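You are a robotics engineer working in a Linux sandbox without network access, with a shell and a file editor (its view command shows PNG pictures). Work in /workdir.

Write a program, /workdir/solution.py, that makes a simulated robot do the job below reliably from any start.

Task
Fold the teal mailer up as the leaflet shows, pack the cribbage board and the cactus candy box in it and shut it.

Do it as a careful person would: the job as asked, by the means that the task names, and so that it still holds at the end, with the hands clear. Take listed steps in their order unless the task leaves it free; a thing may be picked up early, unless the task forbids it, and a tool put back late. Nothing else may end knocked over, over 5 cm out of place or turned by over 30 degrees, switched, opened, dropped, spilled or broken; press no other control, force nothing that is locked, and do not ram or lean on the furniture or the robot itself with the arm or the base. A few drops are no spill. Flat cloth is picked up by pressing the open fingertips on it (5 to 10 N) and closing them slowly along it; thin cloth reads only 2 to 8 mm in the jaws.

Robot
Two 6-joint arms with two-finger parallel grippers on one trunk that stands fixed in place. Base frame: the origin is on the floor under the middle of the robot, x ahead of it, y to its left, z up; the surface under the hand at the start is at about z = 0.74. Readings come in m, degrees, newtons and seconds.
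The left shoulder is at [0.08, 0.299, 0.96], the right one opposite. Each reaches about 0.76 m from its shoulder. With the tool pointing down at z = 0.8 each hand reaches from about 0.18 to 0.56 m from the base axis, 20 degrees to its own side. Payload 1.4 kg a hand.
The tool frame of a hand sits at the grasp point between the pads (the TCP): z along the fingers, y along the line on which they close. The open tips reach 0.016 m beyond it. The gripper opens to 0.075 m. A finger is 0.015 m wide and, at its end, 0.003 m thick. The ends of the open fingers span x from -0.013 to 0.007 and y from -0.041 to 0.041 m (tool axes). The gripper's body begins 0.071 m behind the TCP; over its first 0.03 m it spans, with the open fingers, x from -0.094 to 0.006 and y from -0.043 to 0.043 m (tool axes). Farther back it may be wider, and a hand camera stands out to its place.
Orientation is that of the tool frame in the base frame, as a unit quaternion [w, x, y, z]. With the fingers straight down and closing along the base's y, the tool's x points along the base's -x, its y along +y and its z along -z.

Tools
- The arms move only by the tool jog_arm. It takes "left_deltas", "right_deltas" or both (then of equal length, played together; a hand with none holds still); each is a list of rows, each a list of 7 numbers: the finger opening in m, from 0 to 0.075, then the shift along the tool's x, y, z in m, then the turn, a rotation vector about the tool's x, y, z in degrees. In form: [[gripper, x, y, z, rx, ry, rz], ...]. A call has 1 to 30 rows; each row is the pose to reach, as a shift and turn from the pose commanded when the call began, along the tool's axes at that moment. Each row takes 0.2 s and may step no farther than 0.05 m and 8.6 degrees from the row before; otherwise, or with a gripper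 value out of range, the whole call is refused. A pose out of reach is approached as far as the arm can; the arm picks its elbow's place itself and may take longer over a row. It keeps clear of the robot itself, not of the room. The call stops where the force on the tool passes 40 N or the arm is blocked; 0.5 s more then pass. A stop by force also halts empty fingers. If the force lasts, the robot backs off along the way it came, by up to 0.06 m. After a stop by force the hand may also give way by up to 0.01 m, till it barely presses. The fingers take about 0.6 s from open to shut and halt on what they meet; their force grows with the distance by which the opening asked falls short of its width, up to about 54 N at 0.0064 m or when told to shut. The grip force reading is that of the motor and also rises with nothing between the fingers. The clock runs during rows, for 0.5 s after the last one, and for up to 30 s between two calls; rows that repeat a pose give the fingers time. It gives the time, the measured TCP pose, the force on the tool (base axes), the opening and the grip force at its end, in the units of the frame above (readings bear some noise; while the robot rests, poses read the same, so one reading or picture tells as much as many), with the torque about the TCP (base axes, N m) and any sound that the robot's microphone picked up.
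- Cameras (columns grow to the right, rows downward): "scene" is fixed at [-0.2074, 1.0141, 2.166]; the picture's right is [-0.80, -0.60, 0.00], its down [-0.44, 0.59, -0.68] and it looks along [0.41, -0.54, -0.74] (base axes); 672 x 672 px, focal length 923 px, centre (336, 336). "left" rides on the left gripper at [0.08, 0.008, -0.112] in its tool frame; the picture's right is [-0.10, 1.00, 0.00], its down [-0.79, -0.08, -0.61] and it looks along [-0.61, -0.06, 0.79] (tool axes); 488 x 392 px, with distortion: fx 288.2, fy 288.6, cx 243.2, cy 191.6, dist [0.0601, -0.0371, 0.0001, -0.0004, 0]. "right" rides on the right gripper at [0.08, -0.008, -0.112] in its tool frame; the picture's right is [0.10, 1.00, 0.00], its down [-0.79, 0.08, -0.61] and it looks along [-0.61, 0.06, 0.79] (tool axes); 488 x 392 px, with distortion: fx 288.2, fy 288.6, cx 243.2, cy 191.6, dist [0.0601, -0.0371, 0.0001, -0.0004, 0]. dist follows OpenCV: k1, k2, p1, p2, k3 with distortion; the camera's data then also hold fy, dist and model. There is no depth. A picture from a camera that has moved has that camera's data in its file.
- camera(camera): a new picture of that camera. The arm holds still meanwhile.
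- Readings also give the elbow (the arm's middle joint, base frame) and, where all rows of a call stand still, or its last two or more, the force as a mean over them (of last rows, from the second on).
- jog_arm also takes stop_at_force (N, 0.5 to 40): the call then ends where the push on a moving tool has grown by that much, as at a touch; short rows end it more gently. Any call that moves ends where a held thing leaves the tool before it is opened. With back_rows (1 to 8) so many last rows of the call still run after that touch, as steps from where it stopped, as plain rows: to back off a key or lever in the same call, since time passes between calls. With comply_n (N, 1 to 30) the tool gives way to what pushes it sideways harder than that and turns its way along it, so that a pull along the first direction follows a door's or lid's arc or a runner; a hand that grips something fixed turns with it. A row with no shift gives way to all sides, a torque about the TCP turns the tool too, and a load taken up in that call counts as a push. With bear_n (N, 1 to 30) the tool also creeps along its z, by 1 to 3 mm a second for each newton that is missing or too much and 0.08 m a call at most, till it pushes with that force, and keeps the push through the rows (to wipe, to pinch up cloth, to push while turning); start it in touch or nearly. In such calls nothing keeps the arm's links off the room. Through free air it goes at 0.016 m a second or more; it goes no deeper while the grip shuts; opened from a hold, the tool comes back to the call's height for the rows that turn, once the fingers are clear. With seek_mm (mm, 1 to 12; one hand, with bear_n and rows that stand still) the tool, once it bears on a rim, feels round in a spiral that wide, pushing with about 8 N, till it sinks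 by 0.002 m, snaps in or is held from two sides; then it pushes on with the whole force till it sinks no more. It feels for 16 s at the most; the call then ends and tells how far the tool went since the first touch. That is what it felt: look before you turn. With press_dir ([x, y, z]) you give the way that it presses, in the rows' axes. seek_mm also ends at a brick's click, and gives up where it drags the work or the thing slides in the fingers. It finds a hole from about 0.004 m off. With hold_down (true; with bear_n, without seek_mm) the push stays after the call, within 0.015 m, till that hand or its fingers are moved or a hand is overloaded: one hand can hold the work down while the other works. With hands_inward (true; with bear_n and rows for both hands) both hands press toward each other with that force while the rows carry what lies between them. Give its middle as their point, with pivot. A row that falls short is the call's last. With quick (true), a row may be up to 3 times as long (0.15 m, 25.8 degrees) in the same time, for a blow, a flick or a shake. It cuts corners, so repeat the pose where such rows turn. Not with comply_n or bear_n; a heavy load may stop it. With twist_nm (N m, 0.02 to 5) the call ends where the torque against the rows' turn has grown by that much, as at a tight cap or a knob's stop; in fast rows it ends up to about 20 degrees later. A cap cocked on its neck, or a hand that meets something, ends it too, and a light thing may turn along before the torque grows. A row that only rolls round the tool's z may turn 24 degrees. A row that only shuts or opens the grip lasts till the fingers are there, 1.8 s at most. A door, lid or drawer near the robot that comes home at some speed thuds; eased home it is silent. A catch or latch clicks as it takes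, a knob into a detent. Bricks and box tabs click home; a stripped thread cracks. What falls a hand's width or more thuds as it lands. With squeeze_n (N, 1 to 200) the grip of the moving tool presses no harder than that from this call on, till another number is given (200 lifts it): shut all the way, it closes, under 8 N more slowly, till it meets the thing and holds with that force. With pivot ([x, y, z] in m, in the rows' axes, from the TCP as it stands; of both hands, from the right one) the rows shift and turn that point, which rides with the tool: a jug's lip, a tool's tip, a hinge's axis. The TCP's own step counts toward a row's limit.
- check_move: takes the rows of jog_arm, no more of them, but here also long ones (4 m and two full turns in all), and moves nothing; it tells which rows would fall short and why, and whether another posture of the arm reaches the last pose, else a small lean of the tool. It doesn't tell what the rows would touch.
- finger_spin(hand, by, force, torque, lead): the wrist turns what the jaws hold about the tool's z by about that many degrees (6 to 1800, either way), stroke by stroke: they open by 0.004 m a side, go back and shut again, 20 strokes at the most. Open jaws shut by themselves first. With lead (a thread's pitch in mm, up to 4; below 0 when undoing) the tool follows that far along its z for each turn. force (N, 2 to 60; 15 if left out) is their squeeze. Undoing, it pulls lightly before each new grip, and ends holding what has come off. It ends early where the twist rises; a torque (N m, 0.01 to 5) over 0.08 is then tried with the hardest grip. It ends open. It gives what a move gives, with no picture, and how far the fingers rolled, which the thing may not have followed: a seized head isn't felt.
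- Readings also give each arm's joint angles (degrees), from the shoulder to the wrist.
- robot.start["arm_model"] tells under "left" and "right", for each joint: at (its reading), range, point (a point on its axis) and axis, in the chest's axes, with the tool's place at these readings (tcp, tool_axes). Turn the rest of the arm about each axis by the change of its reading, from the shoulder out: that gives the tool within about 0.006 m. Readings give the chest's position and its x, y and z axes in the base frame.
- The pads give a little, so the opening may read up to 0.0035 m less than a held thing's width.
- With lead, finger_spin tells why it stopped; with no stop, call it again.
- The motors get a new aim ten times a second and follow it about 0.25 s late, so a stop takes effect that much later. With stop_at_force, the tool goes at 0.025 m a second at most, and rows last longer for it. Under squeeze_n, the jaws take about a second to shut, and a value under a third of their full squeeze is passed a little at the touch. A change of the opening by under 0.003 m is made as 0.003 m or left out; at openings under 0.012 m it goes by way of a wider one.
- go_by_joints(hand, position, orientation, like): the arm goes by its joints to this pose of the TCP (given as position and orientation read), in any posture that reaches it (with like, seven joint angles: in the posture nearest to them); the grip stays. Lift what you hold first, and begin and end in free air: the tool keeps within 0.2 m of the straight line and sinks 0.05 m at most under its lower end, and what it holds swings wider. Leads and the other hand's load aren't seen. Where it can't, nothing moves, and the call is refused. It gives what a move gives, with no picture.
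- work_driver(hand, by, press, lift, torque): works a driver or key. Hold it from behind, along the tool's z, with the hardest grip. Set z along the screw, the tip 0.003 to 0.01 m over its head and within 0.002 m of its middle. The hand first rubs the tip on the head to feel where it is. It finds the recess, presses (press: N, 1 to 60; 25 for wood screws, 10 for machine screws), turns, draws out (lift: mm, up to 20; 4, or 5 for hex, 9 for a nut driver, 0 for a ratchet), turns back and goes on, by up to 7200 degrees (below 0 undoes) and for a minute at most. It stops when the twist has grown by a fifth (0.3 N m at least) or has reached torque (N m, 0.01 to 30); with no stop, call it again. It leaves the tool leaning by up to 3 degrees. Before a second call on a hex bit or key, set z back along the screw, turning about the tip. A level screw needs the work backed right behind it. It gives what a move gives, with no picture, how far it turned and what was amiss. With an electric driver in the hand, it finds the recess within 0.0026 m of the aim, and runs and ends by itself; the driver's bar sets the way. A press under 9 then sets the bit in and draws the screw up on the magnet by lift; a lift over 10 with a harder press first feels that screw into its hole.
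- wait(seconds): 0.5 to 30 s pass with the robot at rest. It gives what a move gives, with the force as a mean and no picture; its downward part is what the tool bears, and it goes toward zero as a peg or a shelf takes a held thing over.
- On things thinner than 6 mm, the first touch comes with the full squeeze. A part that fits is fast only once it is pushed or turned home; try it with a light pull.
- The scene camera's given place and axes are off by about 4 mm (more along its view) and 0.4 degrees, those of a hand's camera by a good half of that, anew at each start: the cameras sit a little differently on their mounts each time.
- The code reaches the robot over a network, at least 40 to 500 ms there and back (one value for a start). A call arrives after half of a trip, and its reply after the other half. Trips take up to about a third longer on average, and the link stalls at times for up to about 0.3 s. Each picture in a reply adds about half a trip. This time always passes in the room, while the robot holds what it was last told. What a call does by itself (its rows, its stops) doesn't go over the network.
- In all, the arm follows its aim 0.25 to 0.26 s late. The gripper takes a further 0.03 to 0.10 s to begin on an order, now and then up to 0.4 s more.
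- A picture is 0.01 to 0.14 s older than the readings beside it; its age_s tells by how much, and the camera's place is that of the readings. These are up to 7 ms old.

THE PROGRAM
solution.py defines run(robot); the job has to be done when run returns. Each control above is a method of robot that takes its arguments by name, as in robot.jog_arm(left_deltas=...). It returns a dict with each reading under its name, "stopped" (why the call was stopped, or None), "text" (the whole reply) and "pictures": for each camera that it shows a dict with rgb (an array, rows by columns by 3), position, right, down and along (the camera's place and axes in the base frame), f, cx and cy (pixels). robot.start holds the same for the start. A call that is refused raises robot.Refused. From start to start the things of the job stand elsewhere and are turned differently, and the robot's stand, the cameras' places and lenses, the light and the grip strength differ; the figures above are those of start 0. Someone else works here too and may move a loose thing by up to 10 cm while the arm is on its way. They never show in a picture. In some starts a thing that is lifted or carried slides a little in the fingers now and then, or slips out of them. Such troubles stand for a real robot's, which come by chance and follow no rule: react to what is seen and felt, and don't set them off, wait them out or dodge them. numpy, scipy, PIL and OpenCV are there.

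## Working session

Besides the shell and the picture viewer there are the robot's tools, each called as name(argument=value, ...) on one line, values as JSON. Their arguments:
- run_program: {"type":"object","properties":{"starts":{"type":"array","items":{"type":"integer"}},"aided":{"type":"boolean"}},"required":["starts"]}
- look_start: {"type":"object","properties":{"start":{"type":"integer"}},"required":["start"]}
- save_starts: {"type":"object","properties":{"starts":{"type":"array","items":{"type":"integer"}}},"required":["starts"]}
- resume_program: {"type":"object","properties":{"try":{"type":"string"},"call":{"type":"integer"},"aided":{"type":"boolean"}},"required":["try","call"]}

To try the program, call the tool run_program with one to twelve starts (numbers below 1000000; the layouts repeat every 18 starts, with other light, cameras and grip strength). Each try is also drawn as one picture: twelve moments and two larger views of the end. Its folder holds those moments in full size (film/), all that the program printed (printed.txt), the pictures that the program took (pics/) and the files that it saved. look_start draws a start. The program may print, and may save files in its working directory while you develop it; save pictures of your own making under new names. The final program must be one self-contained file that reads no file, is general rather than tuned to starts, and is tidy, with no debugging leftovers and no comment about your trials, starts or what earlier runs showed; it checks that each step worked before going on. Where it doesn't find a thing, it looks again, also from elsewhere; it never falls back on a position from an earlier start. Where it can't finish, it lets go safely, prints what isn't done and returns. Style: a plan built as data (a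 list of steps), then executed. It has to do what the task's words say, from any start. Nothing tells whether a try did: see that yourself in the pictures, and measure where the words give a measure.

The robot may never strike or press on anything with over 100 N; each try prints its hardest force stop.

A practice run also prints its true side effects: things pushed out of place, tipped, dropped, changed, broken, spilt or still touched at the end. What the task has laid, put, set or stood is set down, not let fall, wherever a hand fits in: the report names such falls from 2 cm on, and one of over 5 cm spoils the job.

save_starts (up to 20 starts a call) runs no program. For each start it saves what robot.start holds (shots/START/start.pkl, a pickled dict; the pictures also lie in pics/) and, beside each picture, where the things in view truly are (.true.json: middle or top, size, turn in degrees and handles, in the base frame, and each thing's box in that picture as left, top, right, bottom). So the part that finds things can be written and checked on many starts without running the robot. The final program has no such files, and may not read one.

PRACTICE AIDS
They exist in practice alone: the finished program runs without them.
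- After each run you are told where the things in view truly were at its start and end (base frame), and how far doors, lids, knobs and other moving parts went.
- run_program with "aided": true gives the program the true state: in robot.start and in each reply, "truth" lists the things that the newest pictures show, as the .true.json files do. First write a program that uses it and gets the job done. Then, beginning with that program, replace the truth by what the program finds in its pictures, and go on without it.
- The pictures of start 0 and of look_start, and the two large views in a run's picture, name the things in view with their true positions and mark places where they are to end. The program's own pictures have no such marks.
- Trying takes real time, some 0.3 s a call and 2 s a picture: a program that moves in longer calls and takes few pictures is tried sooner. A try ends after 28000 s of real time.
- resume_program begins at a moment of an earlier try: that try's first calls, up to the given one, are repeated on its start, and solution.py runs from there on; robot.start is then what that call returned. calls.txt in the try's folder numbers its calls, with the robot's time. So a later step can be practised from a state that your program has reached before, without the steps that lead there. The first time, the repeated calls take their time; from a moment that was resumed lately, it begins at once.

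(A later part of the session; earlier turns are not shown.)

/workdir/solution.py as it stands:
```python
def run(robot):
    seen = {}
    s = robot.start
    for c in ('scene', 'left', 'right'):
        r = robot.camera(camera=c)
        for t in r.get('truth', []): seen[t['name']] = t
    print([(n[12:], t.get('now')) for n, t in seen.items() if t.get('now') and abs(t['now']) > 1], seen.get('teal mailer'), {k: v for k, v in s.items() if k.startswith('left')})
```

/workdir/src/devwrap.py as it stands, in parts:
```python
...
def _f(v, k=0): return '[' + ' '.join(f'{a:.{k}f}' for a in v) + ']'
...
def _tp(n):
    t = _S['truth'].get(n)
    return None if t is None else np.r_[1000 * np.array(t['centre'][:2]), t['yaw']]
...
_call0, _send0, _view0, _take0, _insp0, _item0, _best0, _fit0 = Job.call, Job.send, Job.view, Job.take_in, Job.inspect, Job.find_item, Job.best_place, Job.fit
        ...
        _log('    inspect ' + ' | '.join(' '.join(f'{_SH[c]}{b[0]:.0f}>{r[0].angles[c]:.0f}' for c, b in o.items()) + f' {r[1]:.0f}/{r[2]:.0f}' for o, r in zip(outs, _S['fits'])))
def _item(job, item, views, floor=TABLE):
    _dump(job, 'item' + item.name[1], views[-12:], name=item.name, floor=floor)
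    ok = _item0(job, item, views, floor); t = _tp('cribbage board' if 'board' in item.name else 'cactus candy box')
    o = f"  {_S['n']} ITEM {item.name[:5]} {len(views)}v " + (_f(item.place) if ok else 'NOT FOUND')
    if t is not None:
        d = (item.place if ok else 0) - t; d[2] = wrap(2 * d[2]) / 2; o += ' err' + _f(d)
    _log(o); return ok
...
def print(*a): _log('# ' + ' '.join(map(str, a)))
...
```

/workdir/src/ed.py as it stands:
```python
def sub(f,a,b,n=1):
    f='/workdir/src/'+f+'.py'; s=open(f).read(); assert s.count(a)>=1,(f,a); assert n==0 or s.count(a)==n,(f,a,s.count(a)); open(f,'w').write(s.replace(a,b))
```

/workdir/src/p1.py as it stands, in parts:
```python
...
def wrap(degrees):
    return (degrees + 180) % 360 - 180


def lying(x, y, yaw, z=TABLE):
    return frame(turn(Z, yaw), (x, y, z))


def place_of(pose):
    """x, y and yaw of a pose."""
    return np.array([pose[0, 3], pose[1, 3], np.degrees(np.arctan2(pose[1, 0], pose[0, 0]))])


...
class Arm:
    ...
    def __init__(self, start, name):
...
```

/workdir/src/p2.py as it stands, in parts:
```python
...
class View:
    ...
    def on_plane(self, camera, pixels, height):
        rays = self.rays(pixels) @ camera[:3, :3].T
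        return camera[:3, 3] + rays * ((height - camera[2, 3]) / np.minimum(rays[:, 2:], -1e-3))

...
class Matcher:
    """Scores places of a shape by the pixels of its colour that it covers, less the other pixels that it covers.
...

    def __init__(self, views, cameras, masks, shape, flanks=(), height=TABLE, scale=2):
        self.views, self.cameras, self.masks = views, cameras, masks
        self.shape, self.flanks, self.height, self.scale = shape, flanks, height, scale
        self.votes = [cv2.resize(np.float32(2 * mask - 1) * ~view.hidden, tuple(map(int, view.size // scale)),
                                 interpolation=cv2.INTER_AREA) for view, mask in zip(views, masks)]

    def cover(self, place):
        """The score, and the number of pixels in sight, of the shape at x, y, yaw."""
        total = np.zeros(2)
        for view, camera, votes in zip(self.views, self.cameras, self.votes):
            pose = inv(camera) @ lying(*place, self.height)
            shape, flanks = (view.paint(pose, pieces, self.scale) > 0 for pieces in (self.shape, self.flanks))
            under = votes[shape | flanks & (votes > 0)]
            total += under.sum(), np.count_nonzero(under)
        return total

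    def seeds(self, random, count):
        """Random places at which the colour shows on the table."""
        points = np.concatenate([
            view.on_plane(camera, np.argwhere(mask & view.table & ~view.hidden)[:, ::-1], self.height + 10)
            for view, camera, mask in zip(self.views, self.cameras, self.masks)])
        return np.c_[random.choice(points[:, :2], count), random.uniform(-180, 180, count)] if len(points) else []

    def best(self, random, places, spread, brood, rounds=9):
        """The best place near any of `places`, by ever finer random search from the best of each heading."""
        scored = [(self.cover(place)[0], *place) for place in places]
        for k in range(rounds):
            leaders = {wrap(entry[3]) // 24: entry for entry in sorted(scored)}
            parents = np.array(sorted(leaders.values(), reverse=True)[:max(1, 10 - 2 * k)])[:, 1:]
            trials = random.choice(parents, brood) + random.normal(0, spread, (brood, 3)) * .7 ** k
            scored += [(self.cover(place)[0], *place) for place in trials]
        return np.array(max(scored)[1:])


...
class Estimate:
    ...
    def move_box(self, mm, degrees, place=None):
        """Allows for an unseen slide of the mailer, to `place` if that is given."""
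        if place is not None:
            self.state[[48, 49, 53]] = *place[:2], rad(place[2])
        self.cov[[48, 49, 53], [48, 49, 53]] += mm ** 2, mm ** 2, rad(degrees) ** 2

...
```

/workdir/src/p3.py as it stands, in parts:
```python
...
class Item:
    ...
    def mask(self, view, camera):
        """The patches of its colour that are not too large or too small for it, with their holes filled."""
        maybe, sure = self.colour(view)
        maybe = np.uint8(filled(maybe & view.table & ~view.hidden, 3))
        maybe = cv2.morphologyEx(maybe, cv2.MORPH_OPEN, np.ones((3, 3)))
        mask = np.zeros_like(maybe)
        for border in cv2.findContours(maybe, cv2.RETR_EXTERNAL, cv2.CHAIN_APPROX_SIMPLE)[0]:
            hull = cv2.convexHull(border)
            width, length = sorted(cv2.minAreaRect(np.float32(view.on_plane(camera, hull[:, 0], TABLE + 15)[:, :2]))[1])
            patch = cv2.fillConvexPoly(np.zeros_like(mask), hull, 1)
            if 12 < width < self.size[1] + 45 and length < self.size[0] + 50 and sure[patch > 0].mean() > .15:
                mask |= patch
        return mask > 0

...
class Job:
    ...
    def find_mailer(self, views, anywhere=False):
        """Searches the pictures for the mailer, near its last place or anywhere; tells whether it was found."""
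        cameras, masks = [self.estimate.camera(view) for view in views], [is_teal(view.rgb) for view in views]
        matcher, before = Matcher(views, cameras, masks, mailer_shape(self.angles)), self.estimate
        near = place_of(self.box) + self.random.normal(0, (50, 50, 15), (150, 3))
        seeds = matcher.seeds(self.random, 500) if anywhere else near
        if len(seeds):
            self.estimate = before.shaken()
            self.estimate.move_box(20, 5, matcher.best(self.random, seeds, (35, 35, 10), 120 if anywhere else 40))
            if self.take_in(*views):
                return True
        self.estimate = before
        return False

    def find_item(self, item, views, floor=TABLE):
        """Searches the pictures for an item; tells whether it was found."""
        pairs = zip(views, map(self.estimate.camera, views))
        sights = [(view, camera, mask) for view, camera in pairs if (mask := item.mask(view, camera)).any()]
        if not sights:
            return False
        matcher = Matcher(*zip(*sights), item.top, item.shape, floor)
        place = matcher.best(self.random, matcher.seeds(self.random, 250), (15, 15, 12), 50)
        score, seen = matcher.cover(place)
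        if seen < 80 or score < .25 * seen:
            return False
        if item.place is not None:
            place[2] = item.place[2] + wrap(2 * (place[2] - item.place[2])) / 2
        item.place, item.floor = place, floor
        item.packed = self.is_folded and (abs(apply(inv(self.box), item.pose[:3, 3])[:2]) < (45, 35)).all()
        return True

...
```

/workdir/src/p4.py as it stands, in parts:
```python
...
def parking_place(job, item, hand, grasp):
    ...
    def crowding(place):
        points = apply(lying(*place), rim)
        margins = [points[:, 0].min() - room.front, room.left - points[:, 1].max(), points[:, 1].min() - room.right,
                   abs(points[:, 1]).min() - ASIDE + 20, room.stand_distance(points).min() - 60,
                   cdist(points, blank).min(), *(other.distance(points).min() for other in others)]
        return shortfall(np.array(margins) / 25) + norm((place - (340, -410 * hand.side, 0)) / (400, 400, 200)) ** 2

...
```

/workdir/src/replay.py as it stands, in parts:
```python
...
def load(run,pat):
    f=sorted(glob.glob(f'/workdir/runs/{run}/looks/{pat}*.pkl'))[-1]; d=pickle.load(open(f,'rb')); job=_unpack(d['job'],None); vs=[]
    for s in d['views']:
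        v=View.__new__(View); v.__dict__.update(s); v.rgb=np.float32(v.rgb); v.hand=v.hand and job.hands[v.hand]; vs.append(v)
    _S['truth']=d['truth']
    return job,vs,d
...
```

resume_program(try="126_start104", call=425, aided=true)

```text
start 104: the program ran to its end; ended at 425 s after 3 calls; force stops 1, the hardest at 40 N; side effects: prize box left back ear is still touched; picture: runs/129_start104/film.png
truly, at the start (base frame, m): teal mailer middle [0.421, 0.043, 0.741], turned -109.0 degrees; cribbage board middle [0.648, 0.306, 0.748], turned -80.0 degrees; teal mailer inside top [0.425, 0.042, 0.743], turned -109.0 degrees; cactus candy box middle [0.542, -0.252, 0.749], turned -55.0 degrees; teal mailer right inner wall middle [0.358, -0.135, 0.741], turned to -0.0 degrees (shut 90.0, open 0.0); teal mailer right wall top middle [0.37, -0.103, 0.741], turned to -0.0 degrees (shut 90.0, open 0.0); teal mailer left front ear middle [0.38, 0.172, 0.741], turned to -0.0 degrees (shut 90.0, open 0.0); teal mailer left inner wall middle [0.484, 0.221, 0.741], turned to -0.0 degrees (shut 90.0, open 0.0)
truly, at the end (base frame, m): teal mailer middle [0.374, 0.049, 0.754], turned -64.0 degrees; cribbage board middle [0.353, 0.419, 0.748], turned -180.0 degrees; cactus candy box middle [0.366, -0.397, 0.749], turned 1.0 degrees; teal mailer left back ear middle [0.396, 0.179, 0.756], turned to -0.2 degrees (shut 90.0, open 0.0); teal mailer left lid wing middle [0.464, 0.204, 0.796], turned to 1.4 degrees (shut 90.0, open 0.0); teal mailer left outer wall middle [0.322, 0.157, 0.755], turned to 0.6 degrees (shut 90.0, open 0.0); teal mailer left wall top middle [0.307, 0.189, 0.755], turned to -0.0 degrees (shut 90.0, open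 0.0); teal mailer left inner wall middle [0.292, 0.219, 0.755], turned to -0.0 degrees (shut 90.0, open 0.0); teal mailer back wall middle [0.444, 0.083, 0.757], turned to 42.8 degrees (shut 90.0, open 0.0); teal mailer lid middle [0.508, 0.114, 0.796], turned to 0.7 degrees (shut 90.0, open 0.0); teal mailer left front ear middle [0.285, 0.126, 0.797], turned to -1.2 degrees (shut 90.0, open 0.0); teal mailer tuck flap middle [0.569, 0.143, 0.834], turned to 0.0 degrees (shut 90.0, open 0.0); teal mailer front wall middle [0.332, 0.029, 0.798], turned to 82.5 degrees (shut 90.0, open 0.0); teal mailer right lid wing middle [0.551, 0.023, 0.796], turned to 1.1 degrees (shut 90.0, open 0.0); teal mailer right back ear middle [0.489, -0.015, 0.756], turned to 1.3 degrees (shut 90.0, open 0.0); teal mailer right outer wall middle [0.426, -0.059, 0.755], turned to 0.6 degrees (shut 90.0, open 0.0)
truly, parts that move: teal mailer right inner wall turns from 90 (shut) to 0 (open) degrees: -0 at the start, -0.1 to -0 on the way, -0 at the end; teal mailer right wall top turns from 90 (shut) to 0 (open) degrees: -0 at the start, -0.1 to 4.9 on the way, 1.2 at the end; teal mailer left front ear turns from 90 (shut) to 0 (open) degrees: -0 at the start, -6.3 to -0 on the way, -1.2 at the end; teal mailer left inner wall turns from 90 (shut) to 0 (open) degrees: -0 at the start, -0 to 0.1 on the way, -0 at the end; teal mailer left wall top turns from 90 (shut) to 0 (open) degrees: -0 at the start, -0.1 to -0 on the way, -0 at the end; teal mailer left outer wall turns from 90 (shut) to 0 (open) degrees: -0 at the start, -0 to 0.9 on the way, 0.6 at the end; teal mailer front wall turns from 90 (shut) to 0 (open) degrees: 0 at the start, 0 to 139.2 on the way, 82.5 at the end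; teal mailer left back ear turns from 90 (shut) to 0 (open) degrees: 0 at the start, -0.2 to 0.3 on the way, -0.2 at the end
[('left lid wing', 1.4), ('back wall', 42.8), ('left front ear', -1.2), ('front wall', 82.5), ('right lid wing', 1.1), ('right back ear', 1.3)] {'name': 'teal mailer', 'centre': [0.374, 0.049, 0.754], 'size': [0.176, 0.103, 0.003], 'yaw': -64.0, 'tilt': 14, 'foot_top_z': [0.74, 0.769]} {'left_position': [0.4006, 0.1952, 0.782], 'left_orientation': [0.362, 0.799, -0.479, 0.024], 'left_wrist_force': [0.0, 0.3, 0.1], 'left_torque': [-0.05, 0.03, -0.03], 'left_finger_gap': 0.03, 'left_finger_force': 0.0, 'left_joint angles': [-4.4, 49.6, 0.0, 98.6, 57.4, 54.8, 105.5], 'left_elbow': [0.2798, 0.3169, 1.1309], "left joints allow a turn about the tool's z of": [230.0, -10.0]}
```

```bash
cd /workdir && cp -r src /tmp/src_126 && cat > /tmp/e1.py <<'E'
exec(open('/workdir/src/ed.py').read())
sub('p2', '''    def __init__(self, views, cameras, masks, shape, flanks=(), height=TABLE, scale=2):
        self.views, self.cameras, self.masks = views, cameras, masks
        self.shape, self.flanks, self.height, self.scale = shape, flanks, height, scale
''','''    def __init__(self, views, cameras, masks, shape, flanks=(), scale=2):
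        self.views, self.cameras, self.masks = views, cameras, masks
        self.shape, self.flanks, self.scale = shape, flanks, scale
''')
sub('p2','''of the shape at x, y, yaw."""''','''of the shape at x, y, yaw and height."""''')
sub('p2','''lying(*place, self.height)''','''lying(*place)''')
sub('p2','''    def seeds(self, random, count):
        """Random places at which the colour shows on the table."""
        points = np.concatenate([
            view.on_plane(camera, np.argwhere(mask & view.table & ~view.hidden)[:, ::-1], self.height + 10)
            for view, camera, mask in zip(self.views, self.cameras, self.masks)])
        return np.c_[random.choice(points[:, :2], count), random.uniform(-180, 180, count)] if len(points) else []

    def best(self, random, places, spread, brood, rounds=9):
        """The best place near any of `places`, by ever finer random search from the best of each heading."""
''','''    def seeds(self, random, count, height=TABLE):
        """Random places at which the colour shows on the table."""
        points = np.concatenate([
            view.on_plane(camera, np.argwhere(mask & view.table & ~view.hidden)[:, ::-1], height + 10)
            for view, camera, mask in zip(self.views, self.cameras, self.masks)])
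        if not len(points):
            return []
        return np.c_[random.choice(points[:, :2], count), random.uniform(-180, 180, count), [height] * count]

    def best(self, random, places, steps, brood, rounds=9):
        """The best place near any of `places`, by ever shorter random `steps` from the best of each heading."""
''')
sub('p2','''random.normal(0, spread, (brood, 3)) * .7 ** k''','''random.normal(0, .7 ** k, (brood, len(steps))) @ steps''')
sub('p3','''        near = place_of(self.box) + self.random.normal(0, (50, 50, 15), (150, 3))
''','''        near = np.r_[place_of(self.box), TABLE] + self.random.normal(0, (50, 50, 15, 0), (150, 4))
''')
sub('p3','''            self.estimate.move_box(20, 5, matcher.best(self.random, seeds, (35, 35, 10), 120 if anywhere else 40))
''','''            place = matcher.best(self.random, seeds, np.diag([35, 35, 10, 0]), 120 if anywhere else 40)
            self.estimate.move_box(20, 5, place)
''')
sub('p3','''    def find_item(self, item, views, floor=TABLE):
        """Searches the pictures for an item; tells whether it was found."""
''','''    def find_item(self, item, views, floor=TABLE, near=False):
        """Searches the pictures for an item; tells whether it was found.

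        From `near`, its size in the picture gives its height too, which makes up for the error of a stretched arm.
        """
''')
sub('p3','''        matcher = Matcher(*zip(*sights), item.top, item.shape, floor)
        place = matcher.best(self.random, matcher.seeds(self.random, 250), (15, 15, 12), 50)
''','''        matcher = Matcher(*zip(*sights), item.top, item.shape, 1 if near else 2)
        place = matcher.best(self.random, matcher.seeds(self.random, 250, floor), np.diag([15, 15, 12, 0]), 50)
        if near:
            ray = np.insert(lying(*place)[:3, 3] - sights[0][1][:3, 3], 2, 0)
            place = matcher.best(self.random, [place], np.r_[np.diag([5, 5, 3, 0]), [ray / 8]], 60)
''')
sub('p3','''        item.place, item.floor = place, floor
''','''        item.place, item.floor = place[:3], place[3]
''')
sub('p3','''        mask = np.zeros_like(maybe)
''','''        mask, largest = np.zeros_like(maybe), self.size * (1 + 45 / (camera[2, 3] - TABLE)) ** 2 + 40
''')
sub('p3','''            if 12 < width < self.size[1] + 45 and length < self.size[0] + 50 and sure[patch > 0].mean() > .15:''',
'''            if 12 < width < largest[1] and length < largest[0] and sure[patch > 0].mean() > .15:''')
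sub('devwrap','''def _item(job, item, views, floor=TABLE):''','''def _item(job, item, views, floor=TABLE, near=False):''')
sub('devwrap','''name=item.name, floor=floor)''','''name=item.name, floor=floor, near=near)''')
sub('devwrap','''_item0(job, item, views, floor);''','''_item0(job, item, views, floor, near);''')
sub('devwrap','''(_f(item.place) if ok else 'NOT FOUND')''','''(_f(item.place) + (f' h{item.floor - TABLE:.0f}' if near else '') if ok else 'NOT FOUND')''')
E
python3 /tmp/e1.py; cat > /tmp/v6.py <<'E'
exec(open('/workdir/src/replay.py').read())
import re,time
np.set_printoptions(precision=0,suppress=True,linewidth=200)
res={}
for d_ in sorted(glob.glob('/workdir/runs/12[57]_start*')+glob.glob('/workdir/runs/123_start*')):
    L=open(d_+'/log.txt').read().splitlines(); run=d_.split('/')[-1]; step=''
    for a,b in zip(L,L[1:]):
        if a.startswith('=='): step=a[3:7]
        m=re.match(r'\s+(\d+) ITEM (\w+) 1v',b)
        if m and 'approach' in a and not(run=='127_start103' and int(m.group(1))>62):
            job,vs,d=load(run,'%03d_item'%int(m.group(1))); it=job.items[d['name']]
            t0=time.time(); ok=job.find_item(it,vs,d['floor'],True); dt=time.time()-t0
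            t=_tp('cribbage board' if 'board' in it.name else 'cactus candy box'); e=it.place-t; e[2]=wrap(2*e[2])/2
            lean=np.degrees(np.arccos(-vs[0].hand.at()[2,2]))
            if ok: res.setdefault((step,it.name),[]).append(it.floor-d['floor'])
            if lean>12 or not ok or abs(it.floor-d['floor'])>14: print(run,m.group(1),step,it.name[:4],ok,'lean %.0f h %.0f'%(lean,it.floor-d['floor']),e,'was',b.split('err')[-1],'%.1fs'%dt)
for k,v in res.items(): print(k,len(v),'mean %.1f sd %.1f'%(np.mean(v),np.std(v)),np.sort(v))
E
python3 /tmp/v6.py
```

```text
123_start32 20 put  crib True lean 14 h -1 [ 4. -1. -0.] was [4 -2 -0] 0.3s
123_start32 51 put  crib True lean 30 h -1 [ 4. -6. -0.] was [3 -6 -0] 0.2s
123_start32 54 put  crib True lean 30 h -0 [ 5. -5. -0.] was [5 -5 -0] 0.2s
123_start33 20 put  crib True lean 16 h -0 [ 1. -4.  0.] was [0 -4 0] 0.2s
123_start36 20 put  crib True lean 30 h -0 [ 3.  6. -0.] was [3 7 -0] 0.2s
123_start45 20 put  crib True lean 33 h 0 [-7. -4. -1.] was [-7 -4 -1] 0.3s
125_start54 20 put  crib True lean 30 h -0 [-1.  4.  0.] was [-2 5 -0] 0.3s
125_start55 20 put  crib True lean 24 h -1 [ 1. -5.  0.] was [1 -5 -0] 0.2s
125_start60 20 put  crib True lean 16 h -1 [ 1. -2. -0.] was [-0 -2 -1] 0.3s
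125_start61 20 put  crib True lean 24 h -3 [8. 1. 0.] was [3 0 -0] 0.2s
125_start63 20 put  crib True lean 42 h 1 [ 8. -9. -1.] was [9 -10 -0] 0.2s
127_start103 20 put  crib True lean 30 h 43 [ 19. -20.   4.] was [55 -53 3] 0.2s
127_start103 23 put  crib True lean 38 h 25 [ 19. -30.   1.] was [30 -45 -3] 0.3s
127_start103 26 put  crib True lean 30 h 21 [ 24. -27.   2.] was [34 -39 0] 0.2s
127_start103 42 put  crib True lean 33 h 27 [ 29. -11.   2.] was [-640 -317 -29] 0.2s
127_start103 48 put  crib True lean 24 h 35 [30. -4.  1.] was [-640 -317 -29] 0.3s
127_start103 54 put  crib True lean 24 h 36 [27. -3.  1.] was [-640 -317 -29] 0.3s
127_start103 60 put  crib True lean 23 h 36 [27. -2.  1.] was [-640 -317 -29] 0.3s
127_start104 20 put  crib True lean 14 h 5 [  6. -11.   0.] was [7 -9 0] 0.3s
('put ', 'cribbage board') 30 mean 7.0 sd 14.3 [-6. -3. -3. -2. -2. -2. -1. -1. -1. -1. -1. -0. -0. -0. -0. -0. -0. -0.  0.  1.  1.  4.  5. 21. 25. 27. 35. 36. 36. 43.]
('put ', 'candy box') 27 mean 4.9 sd 2.4 [-1.  2.  2.  2.  2.  3.  3.  3.  4.  4.  4.  4.  5.  5.  5.  6.  6.  6.  6.  6.  6.  7.  7.  8.  9.  9.  9.]
('pack', 'cribbage board') 27 mean -2.5 sd 1.9 [-6. -5. -5. -5. -5. -4. -4. -4. -4. -3. -3. -3. -3. -3. -2. -2. -2. -1. -1. -1. -1. -1. -1. -0.  0.  0.  0.]
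('pack', 'candy box') 23 mean 5.3 sd 1.2 [3. 4. 4. 4. 4. 4. 4. 4. 5. 5. 5. 5. 5. 5. 6. 6. 6. 6. 6. 6. 7. 8. 8.]
```

```bash
cd /workdir; wc -l src/p*.py; cat src/p1.py
```

```text
   306 src/p1.py
   340 src/p2.py
   595 src/p3.py
   953 src/p4.py
   111 src/p5.py
  2305 total
"""Folds a teal mailer, packs a cribbage board and a candy box in it and shuts it.

The job is the list PLAN at the end of the file. Each step has an action and a test of its result; a step is repeated
until the test holds. The cameras keep one estimate of the mailer's place, its crease angles and the arms' errors.

Lengths are in mm, angles in degrees (joints and the estimate: radians), forces in N. The mailer's frame has its
origin under the middle of the base, x to the right and y toward the lid; a crease is at 0 when flat and at 90 when
shut. A hand's frame is the tool frame moved to the fingertips.
"""
import re
from collections import namedtuple
from functools import lru_cache
from itertools import takewhile

import cv2
import numpy as np
from scipy.ndimage import map_coordinates
from scipy.optimize import minimize
from scipy.spatial.distance import cdist
from scipy.spatial.transform import Rotation


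class Trouble(Exception):
    """Something did not go as planned; the step has to begin again."""


# ------------------------------------------------------------------------------------------------------------- geometry

rad = np.radians
norm = np.linalg.norm
X, Y, Z = np.eye(3)
ROOM = np.eye(4)
TABLE = 740.0


def rot(vector):
    return cv2.Rodrigues(np.asarray(vector, float))[0]


def rotvec(matrix):
    return cv2.Rodrigues(matrix[:3, :3])[0].ravel()


def turn(axis, degrees):
    return rot(rad(degrees) * axis)


def frame(rotation=ROOM[:3, :3], point=(0, 0, 0)):
    result = ROOM.copy()
    result[:3, :3], result[:3, 3] = rotation, point
    return result


def shift(point):
    return frame(point=point)


def twist(values):
    return frame(rot(values[3:]), values[:3])


def inv(pose):
    return frame(pose[:3, :3].T, -pose[:3, :3].T @ pose[:3, 3])


def apply(pose, points):
    return np.asarray(points, float) @ pose[:3, :3].T + pose[:3, 3]


def unit(vectors):
    return vectors / (norm(vectors, axis=-1, keepdims=True) + 1e-12)


def blend(a, b, t):
    return frame(rot(t * rotvec(b @ inv(a))) @ a[:3, :3], (1 - t) * a[:3, 3] + t * b[:3, 3])


def apart(a, b):
    """Distance and angle between two poses."""
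    return np.array([norm(a[:3, 3] - b[:3, 3]), np.degrees(norm(rotvec(b @ inv(a))))])


def wrap(degrees):
    return (degrees + 180) % 360 - 180


def lying(x, y, yaw, z=TABLE):
    return frame(turn(Z, yaw), (x, y, z))


def place_of(pose):
    """x, y and yaw of a pose."""
    return np.array([pose[0, 3], pose[1, 3], np.degrees(np.arctan2(pose[1, 0], pose[0, 0]))])


def block(xs, ys, zs):
    return np.array([(x, y, z) for x in xs for y in ys for z in zs], float)


def rigid(axes):
    u, _, v = np.linalg.svd(np.array(axes, float).T)
    return u @ v


# ----------------------------------------------------------------------------------------------------------- the mailer

CARD = 3.0
HALF_LENGTH, HALF_WIDTH, WALL = 88.3, 51.5, 63.1
RIM = HALF_WIDTH + WALL
HOLLOW = block((-78, 78), (-46, 46), (CARD, 55))
Panel = namedtuple('Panel', 'parent pivot axis outline normals limits')


def blank_panels():
    """The flat blank as a tree of convex panels, each hinged on its parent."""
    panels = {}

    def add(name, parent, pivot, axis, outline):
        outline = cv2.convexHull(np.float32(outline))[:, 0].astype(float)
        sides = np.roll(outline, -1, 0) - outline
        normals = unit(np.c_[sides[:, 1], -sides[:, 0]])
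        panels[name] = Panel(parent, np.r_[pivot, CARD / 2], axis, outline, normals, (outline * normals).sum(1))

    def mirrored(half, signs):
        return np.r_[half, np.array(half) * signs]

    add('base', None, (0, 0), X, mirrored([(HALF_LENGTH, -HALF_WIDTH), (HALF_LENGTH, HALF_WIDTH)], (-1, 1)))
    add('front', 'base', (0, -HALF_WIDTH), -X, mirrored([(85.5, -RIM), (85.5, -HALF_WIDTH)], (-1, 1)))
    add('back', 'base', (0, HALF_WIDTH), X, mirrored([(85.5, HALF_WIDTH), (85.5, RIM)], (-1, 1)))
    add('lid', 'back', (0, RIM), X, mirrored([(78.1, RIM), (78.1, 214.2)], (-1, 1)))
    add('flap', 'lid', (0, 214), X, mirrored([(72.6, 214), (72.5, 252), (66.4, 265.4), (53, 271.6)], (-1, 1)))
    ear = np.array([(85, 55), (128, 55), (132.4, 58.5), (132.4, 96.8), (107, 111.4), (85, 112.4)])
    wing = np.array([(77.3, 115.6), (97.9, 123.3), (118.5, 141.5), (131.2, 159.8), (131, 189.4), (77.3, 208.2)])
    for side, name in ((-1, 'left '), (1, 'right ')):
        for part, parent, pivot, outline in (
                ('front ear', 'front', 85, ear * (1, -1)),
                ('back ear', 'back', 85, ear),
                ('outer', 'base', HALF_LENGTH, mirrored([(HALF_LENGTH, 53.3), (152.3, 53.1)], (1, -1))),
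                ('top', name + 'outer', 151.3, mirrored([(151.3, 48.8), (158.1, 48.8)], (1, -1))),
                ('inner', name + 'top', 158.1, mirrored([(158.1, 48.8), (219.5, 45.9)], (1, -1))),
                ('wing', 'lid', 77.3, wing)):
            add(name + part, parent, (side * pivot, 0), -side * Y, outline * (side, 1))
    return panels


PANELS = blank_panels()
CREASES = list(PANELS)[1:]


def panel_frame(angles, name):
    """Where a panel lies in the mailer's frame; its own coordinates are those of the flat blank."""
    panel = PANELS[name]
    if panel.parent is None:
        return ROOM
    fold = turn(panel.axis, angles.get(name, 0))
    return panel_frame(angles, panel.parent) @ frame(fold, panel.pivot - fold @ panel.pivot)


def on_panel(angles, name, x, y, z=0):
    return apply(panel_frame(angles, name), (x, y, z))


def outside(panel, points):
    """How far points of a panel's plane lie outside its outline."""
    return (points[..., :2] @ panel.normals.T - panel.limits).max(-1)


def mailer_shape(angles):
    return [apply(panel_frame(angles, name), np.insert(panel.outline, 2, CARD / 2, 1))
            for name, panel in PANELS.items()]


def rides_on(name, crease):
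    return name is not None and (name == crease or rides_on(PANELS[name].parent, crease))


def outline_samples(step=4):
    """Points on the cut edges and the creases, as rows: panel, x, y, outward normal, whether it is a crease."""
    rows = []

    def walk(name, corners, hole=False):
        panel = PANELS[name]
        for a, b in zip(corners, corners[1:]):
            normal = unit(np.array([b[1] - a[1], a[0] - b[0]]))
            count = max(1, round(norm(b - a) / step))
            for p in a + np.outer((np.arange(count) + .5) / count, b - a):
                joins = [other for other in PANELS if outside(PANELS[other], p + 1.2 * normal) < 0]
                tab_or_notch = name == 'front' and abs(p[0]) < 12 or 'inner' in name and abs(p[1]) < 11
                if hole or panel.parent in joins or not (joins or tab_or_notch):
                    rows.append([list(PANELS).index(name), *p, *normal, panel.parent in joins])

    for name, panel in PANELS.items():
        walk(name, np.r_[panel.outline, panel.outline[:1]])
    for side in (-1, 1):
        walk('base', side * np.array([(79.2, -11), (79.2, 11), (84, 11), (84, -11), (79.2, -11)]), hole=True)
    walk('front', np.array([(10 * np.cos(a), 10 * np.sin(a) - RIM) for a in rad(np.linspace(160, 20, 7))]), hole=True)
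    return np.array(rows)


OUTLINE = outline_samples()
RIDES = np.array([[rides_on(name, crease) for crease in CREASES] for name in PANELS])


# ------------------------------------------------------------------------------------------------------------ the robot

TIP = shift(16 * Z)
SHELF = block((-140, 160), (-450, 450), (818, 893))


class Arm:
    """Kinematics of one arm, up to its fingertips."""
    JOINTS = [0, 1, 3, 4, 5, 6]
    WEIGHT = np.array([1, 1, 1, 200, 200, 200])

    def __init__(self, start, name):
        model = start['arm_model'][name]
        chest = frame(rigid(start['chest axes']), 1000 * np.array(start['chest position']))
        self.zero = rad(model['at'])[self.JOINTS]
        self.low, self.high = rad(model['range'])[self.JOINTS].T
        self.points = apply(chest, 1000 * np.array(model['point'])[self.JOINTS])
        self.axes = unit(np.array(model['axis'])[self.JOINTS]) @ chest[:3, :3].T
        self.tip = chest @ frame(rigid(model['tool_axes']), 1000 * np.array(model['tcp'])) @ TIP

    def chain(self, q):
        """The fingertips' pose, and a point and the axis of each joint."""
        pose, points, axes = ROOM, [], []
        for point, axis, angle in zip(self.points, self.axes, q - self.zero):
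            points.append(apply(pose, point))
            axes.append(pose[:3, :3] @ axis)
            swing = rot(axis * angle)
            pose = pose @ frame(swing, point - swing @ point)
        return pose @ self.tip, np.array(points), np.array(axes)

    def forward(self, q):
        return self.chain(q)[0]

    def jacobian(self, q, at=(0, 0, 0)):
        pose, points, axes = self.chain(q)
        return pose, np.r_[np.cross(axes, apply(pose, at) - points).T, axes.T]

    def solve(self, goal, q=None):
        """Joint angles for a pose, and by how much they miss it."""
        if q is None:
            wrist = apply(goal, -186 * Z) - self.points[0]
            q = np.r_[np.arctan2(wrist[1], wrist[0]) * self.axes[0, 2], rad([35, 90, 50, 90, 0])]
        for _ in range(30):
            pose, jacobian = self.jacobian(q)
            error = np.r_[goal[:3, 3] - pose[:3, 3], rotvec(goal @ inv(pose))] * self.WEIGHT
            jacobian *= self.WEIGHT[:, None]
            step = np.linalg.solve(jacobian.T @ jacobian + 10 * np.eye(6), jacobian.T @ error)
            last, q = q, np.clip(q + step * min(1, .4 / (abs(step).max() + 1e-12)), self.low, self.high)
            if abs(q - last).max() < 1e-4:
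                break
        return q, norm(error)

    def links(self, q):
        """Upper arm, forearm and wrist as balls: rows of x, y, z, radius."""
        _, p, axes = self.chain(q)
        up = unit(np.cross(axes[2], p[3] - p[2]))
        motor = axes[4] * np.sign(axes[4] @ (p[4] - p[5]))
        rods = ((p[1], p[2], 45, 8), (p[2] - 50 * up, p[3], 40, 9), (p[3] - 15 * axes[3], p[3] + 15 * axes[3], 42, 2),
                (p[4] + 15 * motor, p[4] + 35 * motor, 40, 2))
        return np.concatenate([np.insert(np.linspace(a, b, count), 3, radius, 1) for a, b, radius, count in rods])


def hand_shape(side, gap):
    """Fingers, rail, body and camera as convex pieces in the hand's frame."""
    sections = ((0, -7, 3), (-25, -20, 6), (-50, -48, 13), (-72, -92, 26), (-86, -92, 26))
    pieces = [np.concatenate([block((x, 7), (way * gap / 2, way * (gap / 2 + thick)), [z]) for z, x, thick in pair])
              for way in (-1, 1) for pair in zip(sections, sections[1:])]
    ring = 32 * np.exp(1j * np.arange(8) * np.pi / 4)
    body = np.array([(p.real - 44, p.imag, z) for p in ring for z in (-100, -215)])
    y = -8 * side
    return pieces + [block((-94, 6), (-43, 43), (-87, -108)), body, block((-20, 80), (y - 5, y + 5), (-130, -140)),
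                     block((66, 98), (y - 15, y + 15), (-122, -152))]


@lru_cache(None)
def hand_cloud(side, gap):
    """Points all over the hand, about 12 mm apart."""
    points = np.concatenate([(piece[:, None] * t + piece * (1 - t)).reshape(-1, 3)
                             for t in (0, .5, .33, .17) for piece in hand_shape(side, gap)])
    return points[np.unique(np.round(points / 16), axis=0, return_index=True)[1]]


def aim(camera, lean_x=0, lean_y=0):
    """A hand's orientation: fingers down, its camera toward that azimuth, its top leaning toward +x and +y."""
    return rot(rad([-lean_y, lean_x, 0])) @ turn(Z, camera) @ np.diag([1., -1, -1])


def put(point, orientation, spot=(0, 0, 0)):
    """The hand's pose that has its `spot` at `point`."""
    return frame(orientation, point) @ shift(-np.asarray(spot, float))


def drawn_back(pose, distance):
    return pose @ shift(-distance * Z)


def corner(orientation, direction):
    """The spot of the shut fingertips that leads in a direction."""
    return np.clip(orientation.T @ direction / .15, -1, 1) * (7, 3, 0)


def touch(point, orientation, direction):
    return put(point, orientation, corner(orientation, direction))
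```

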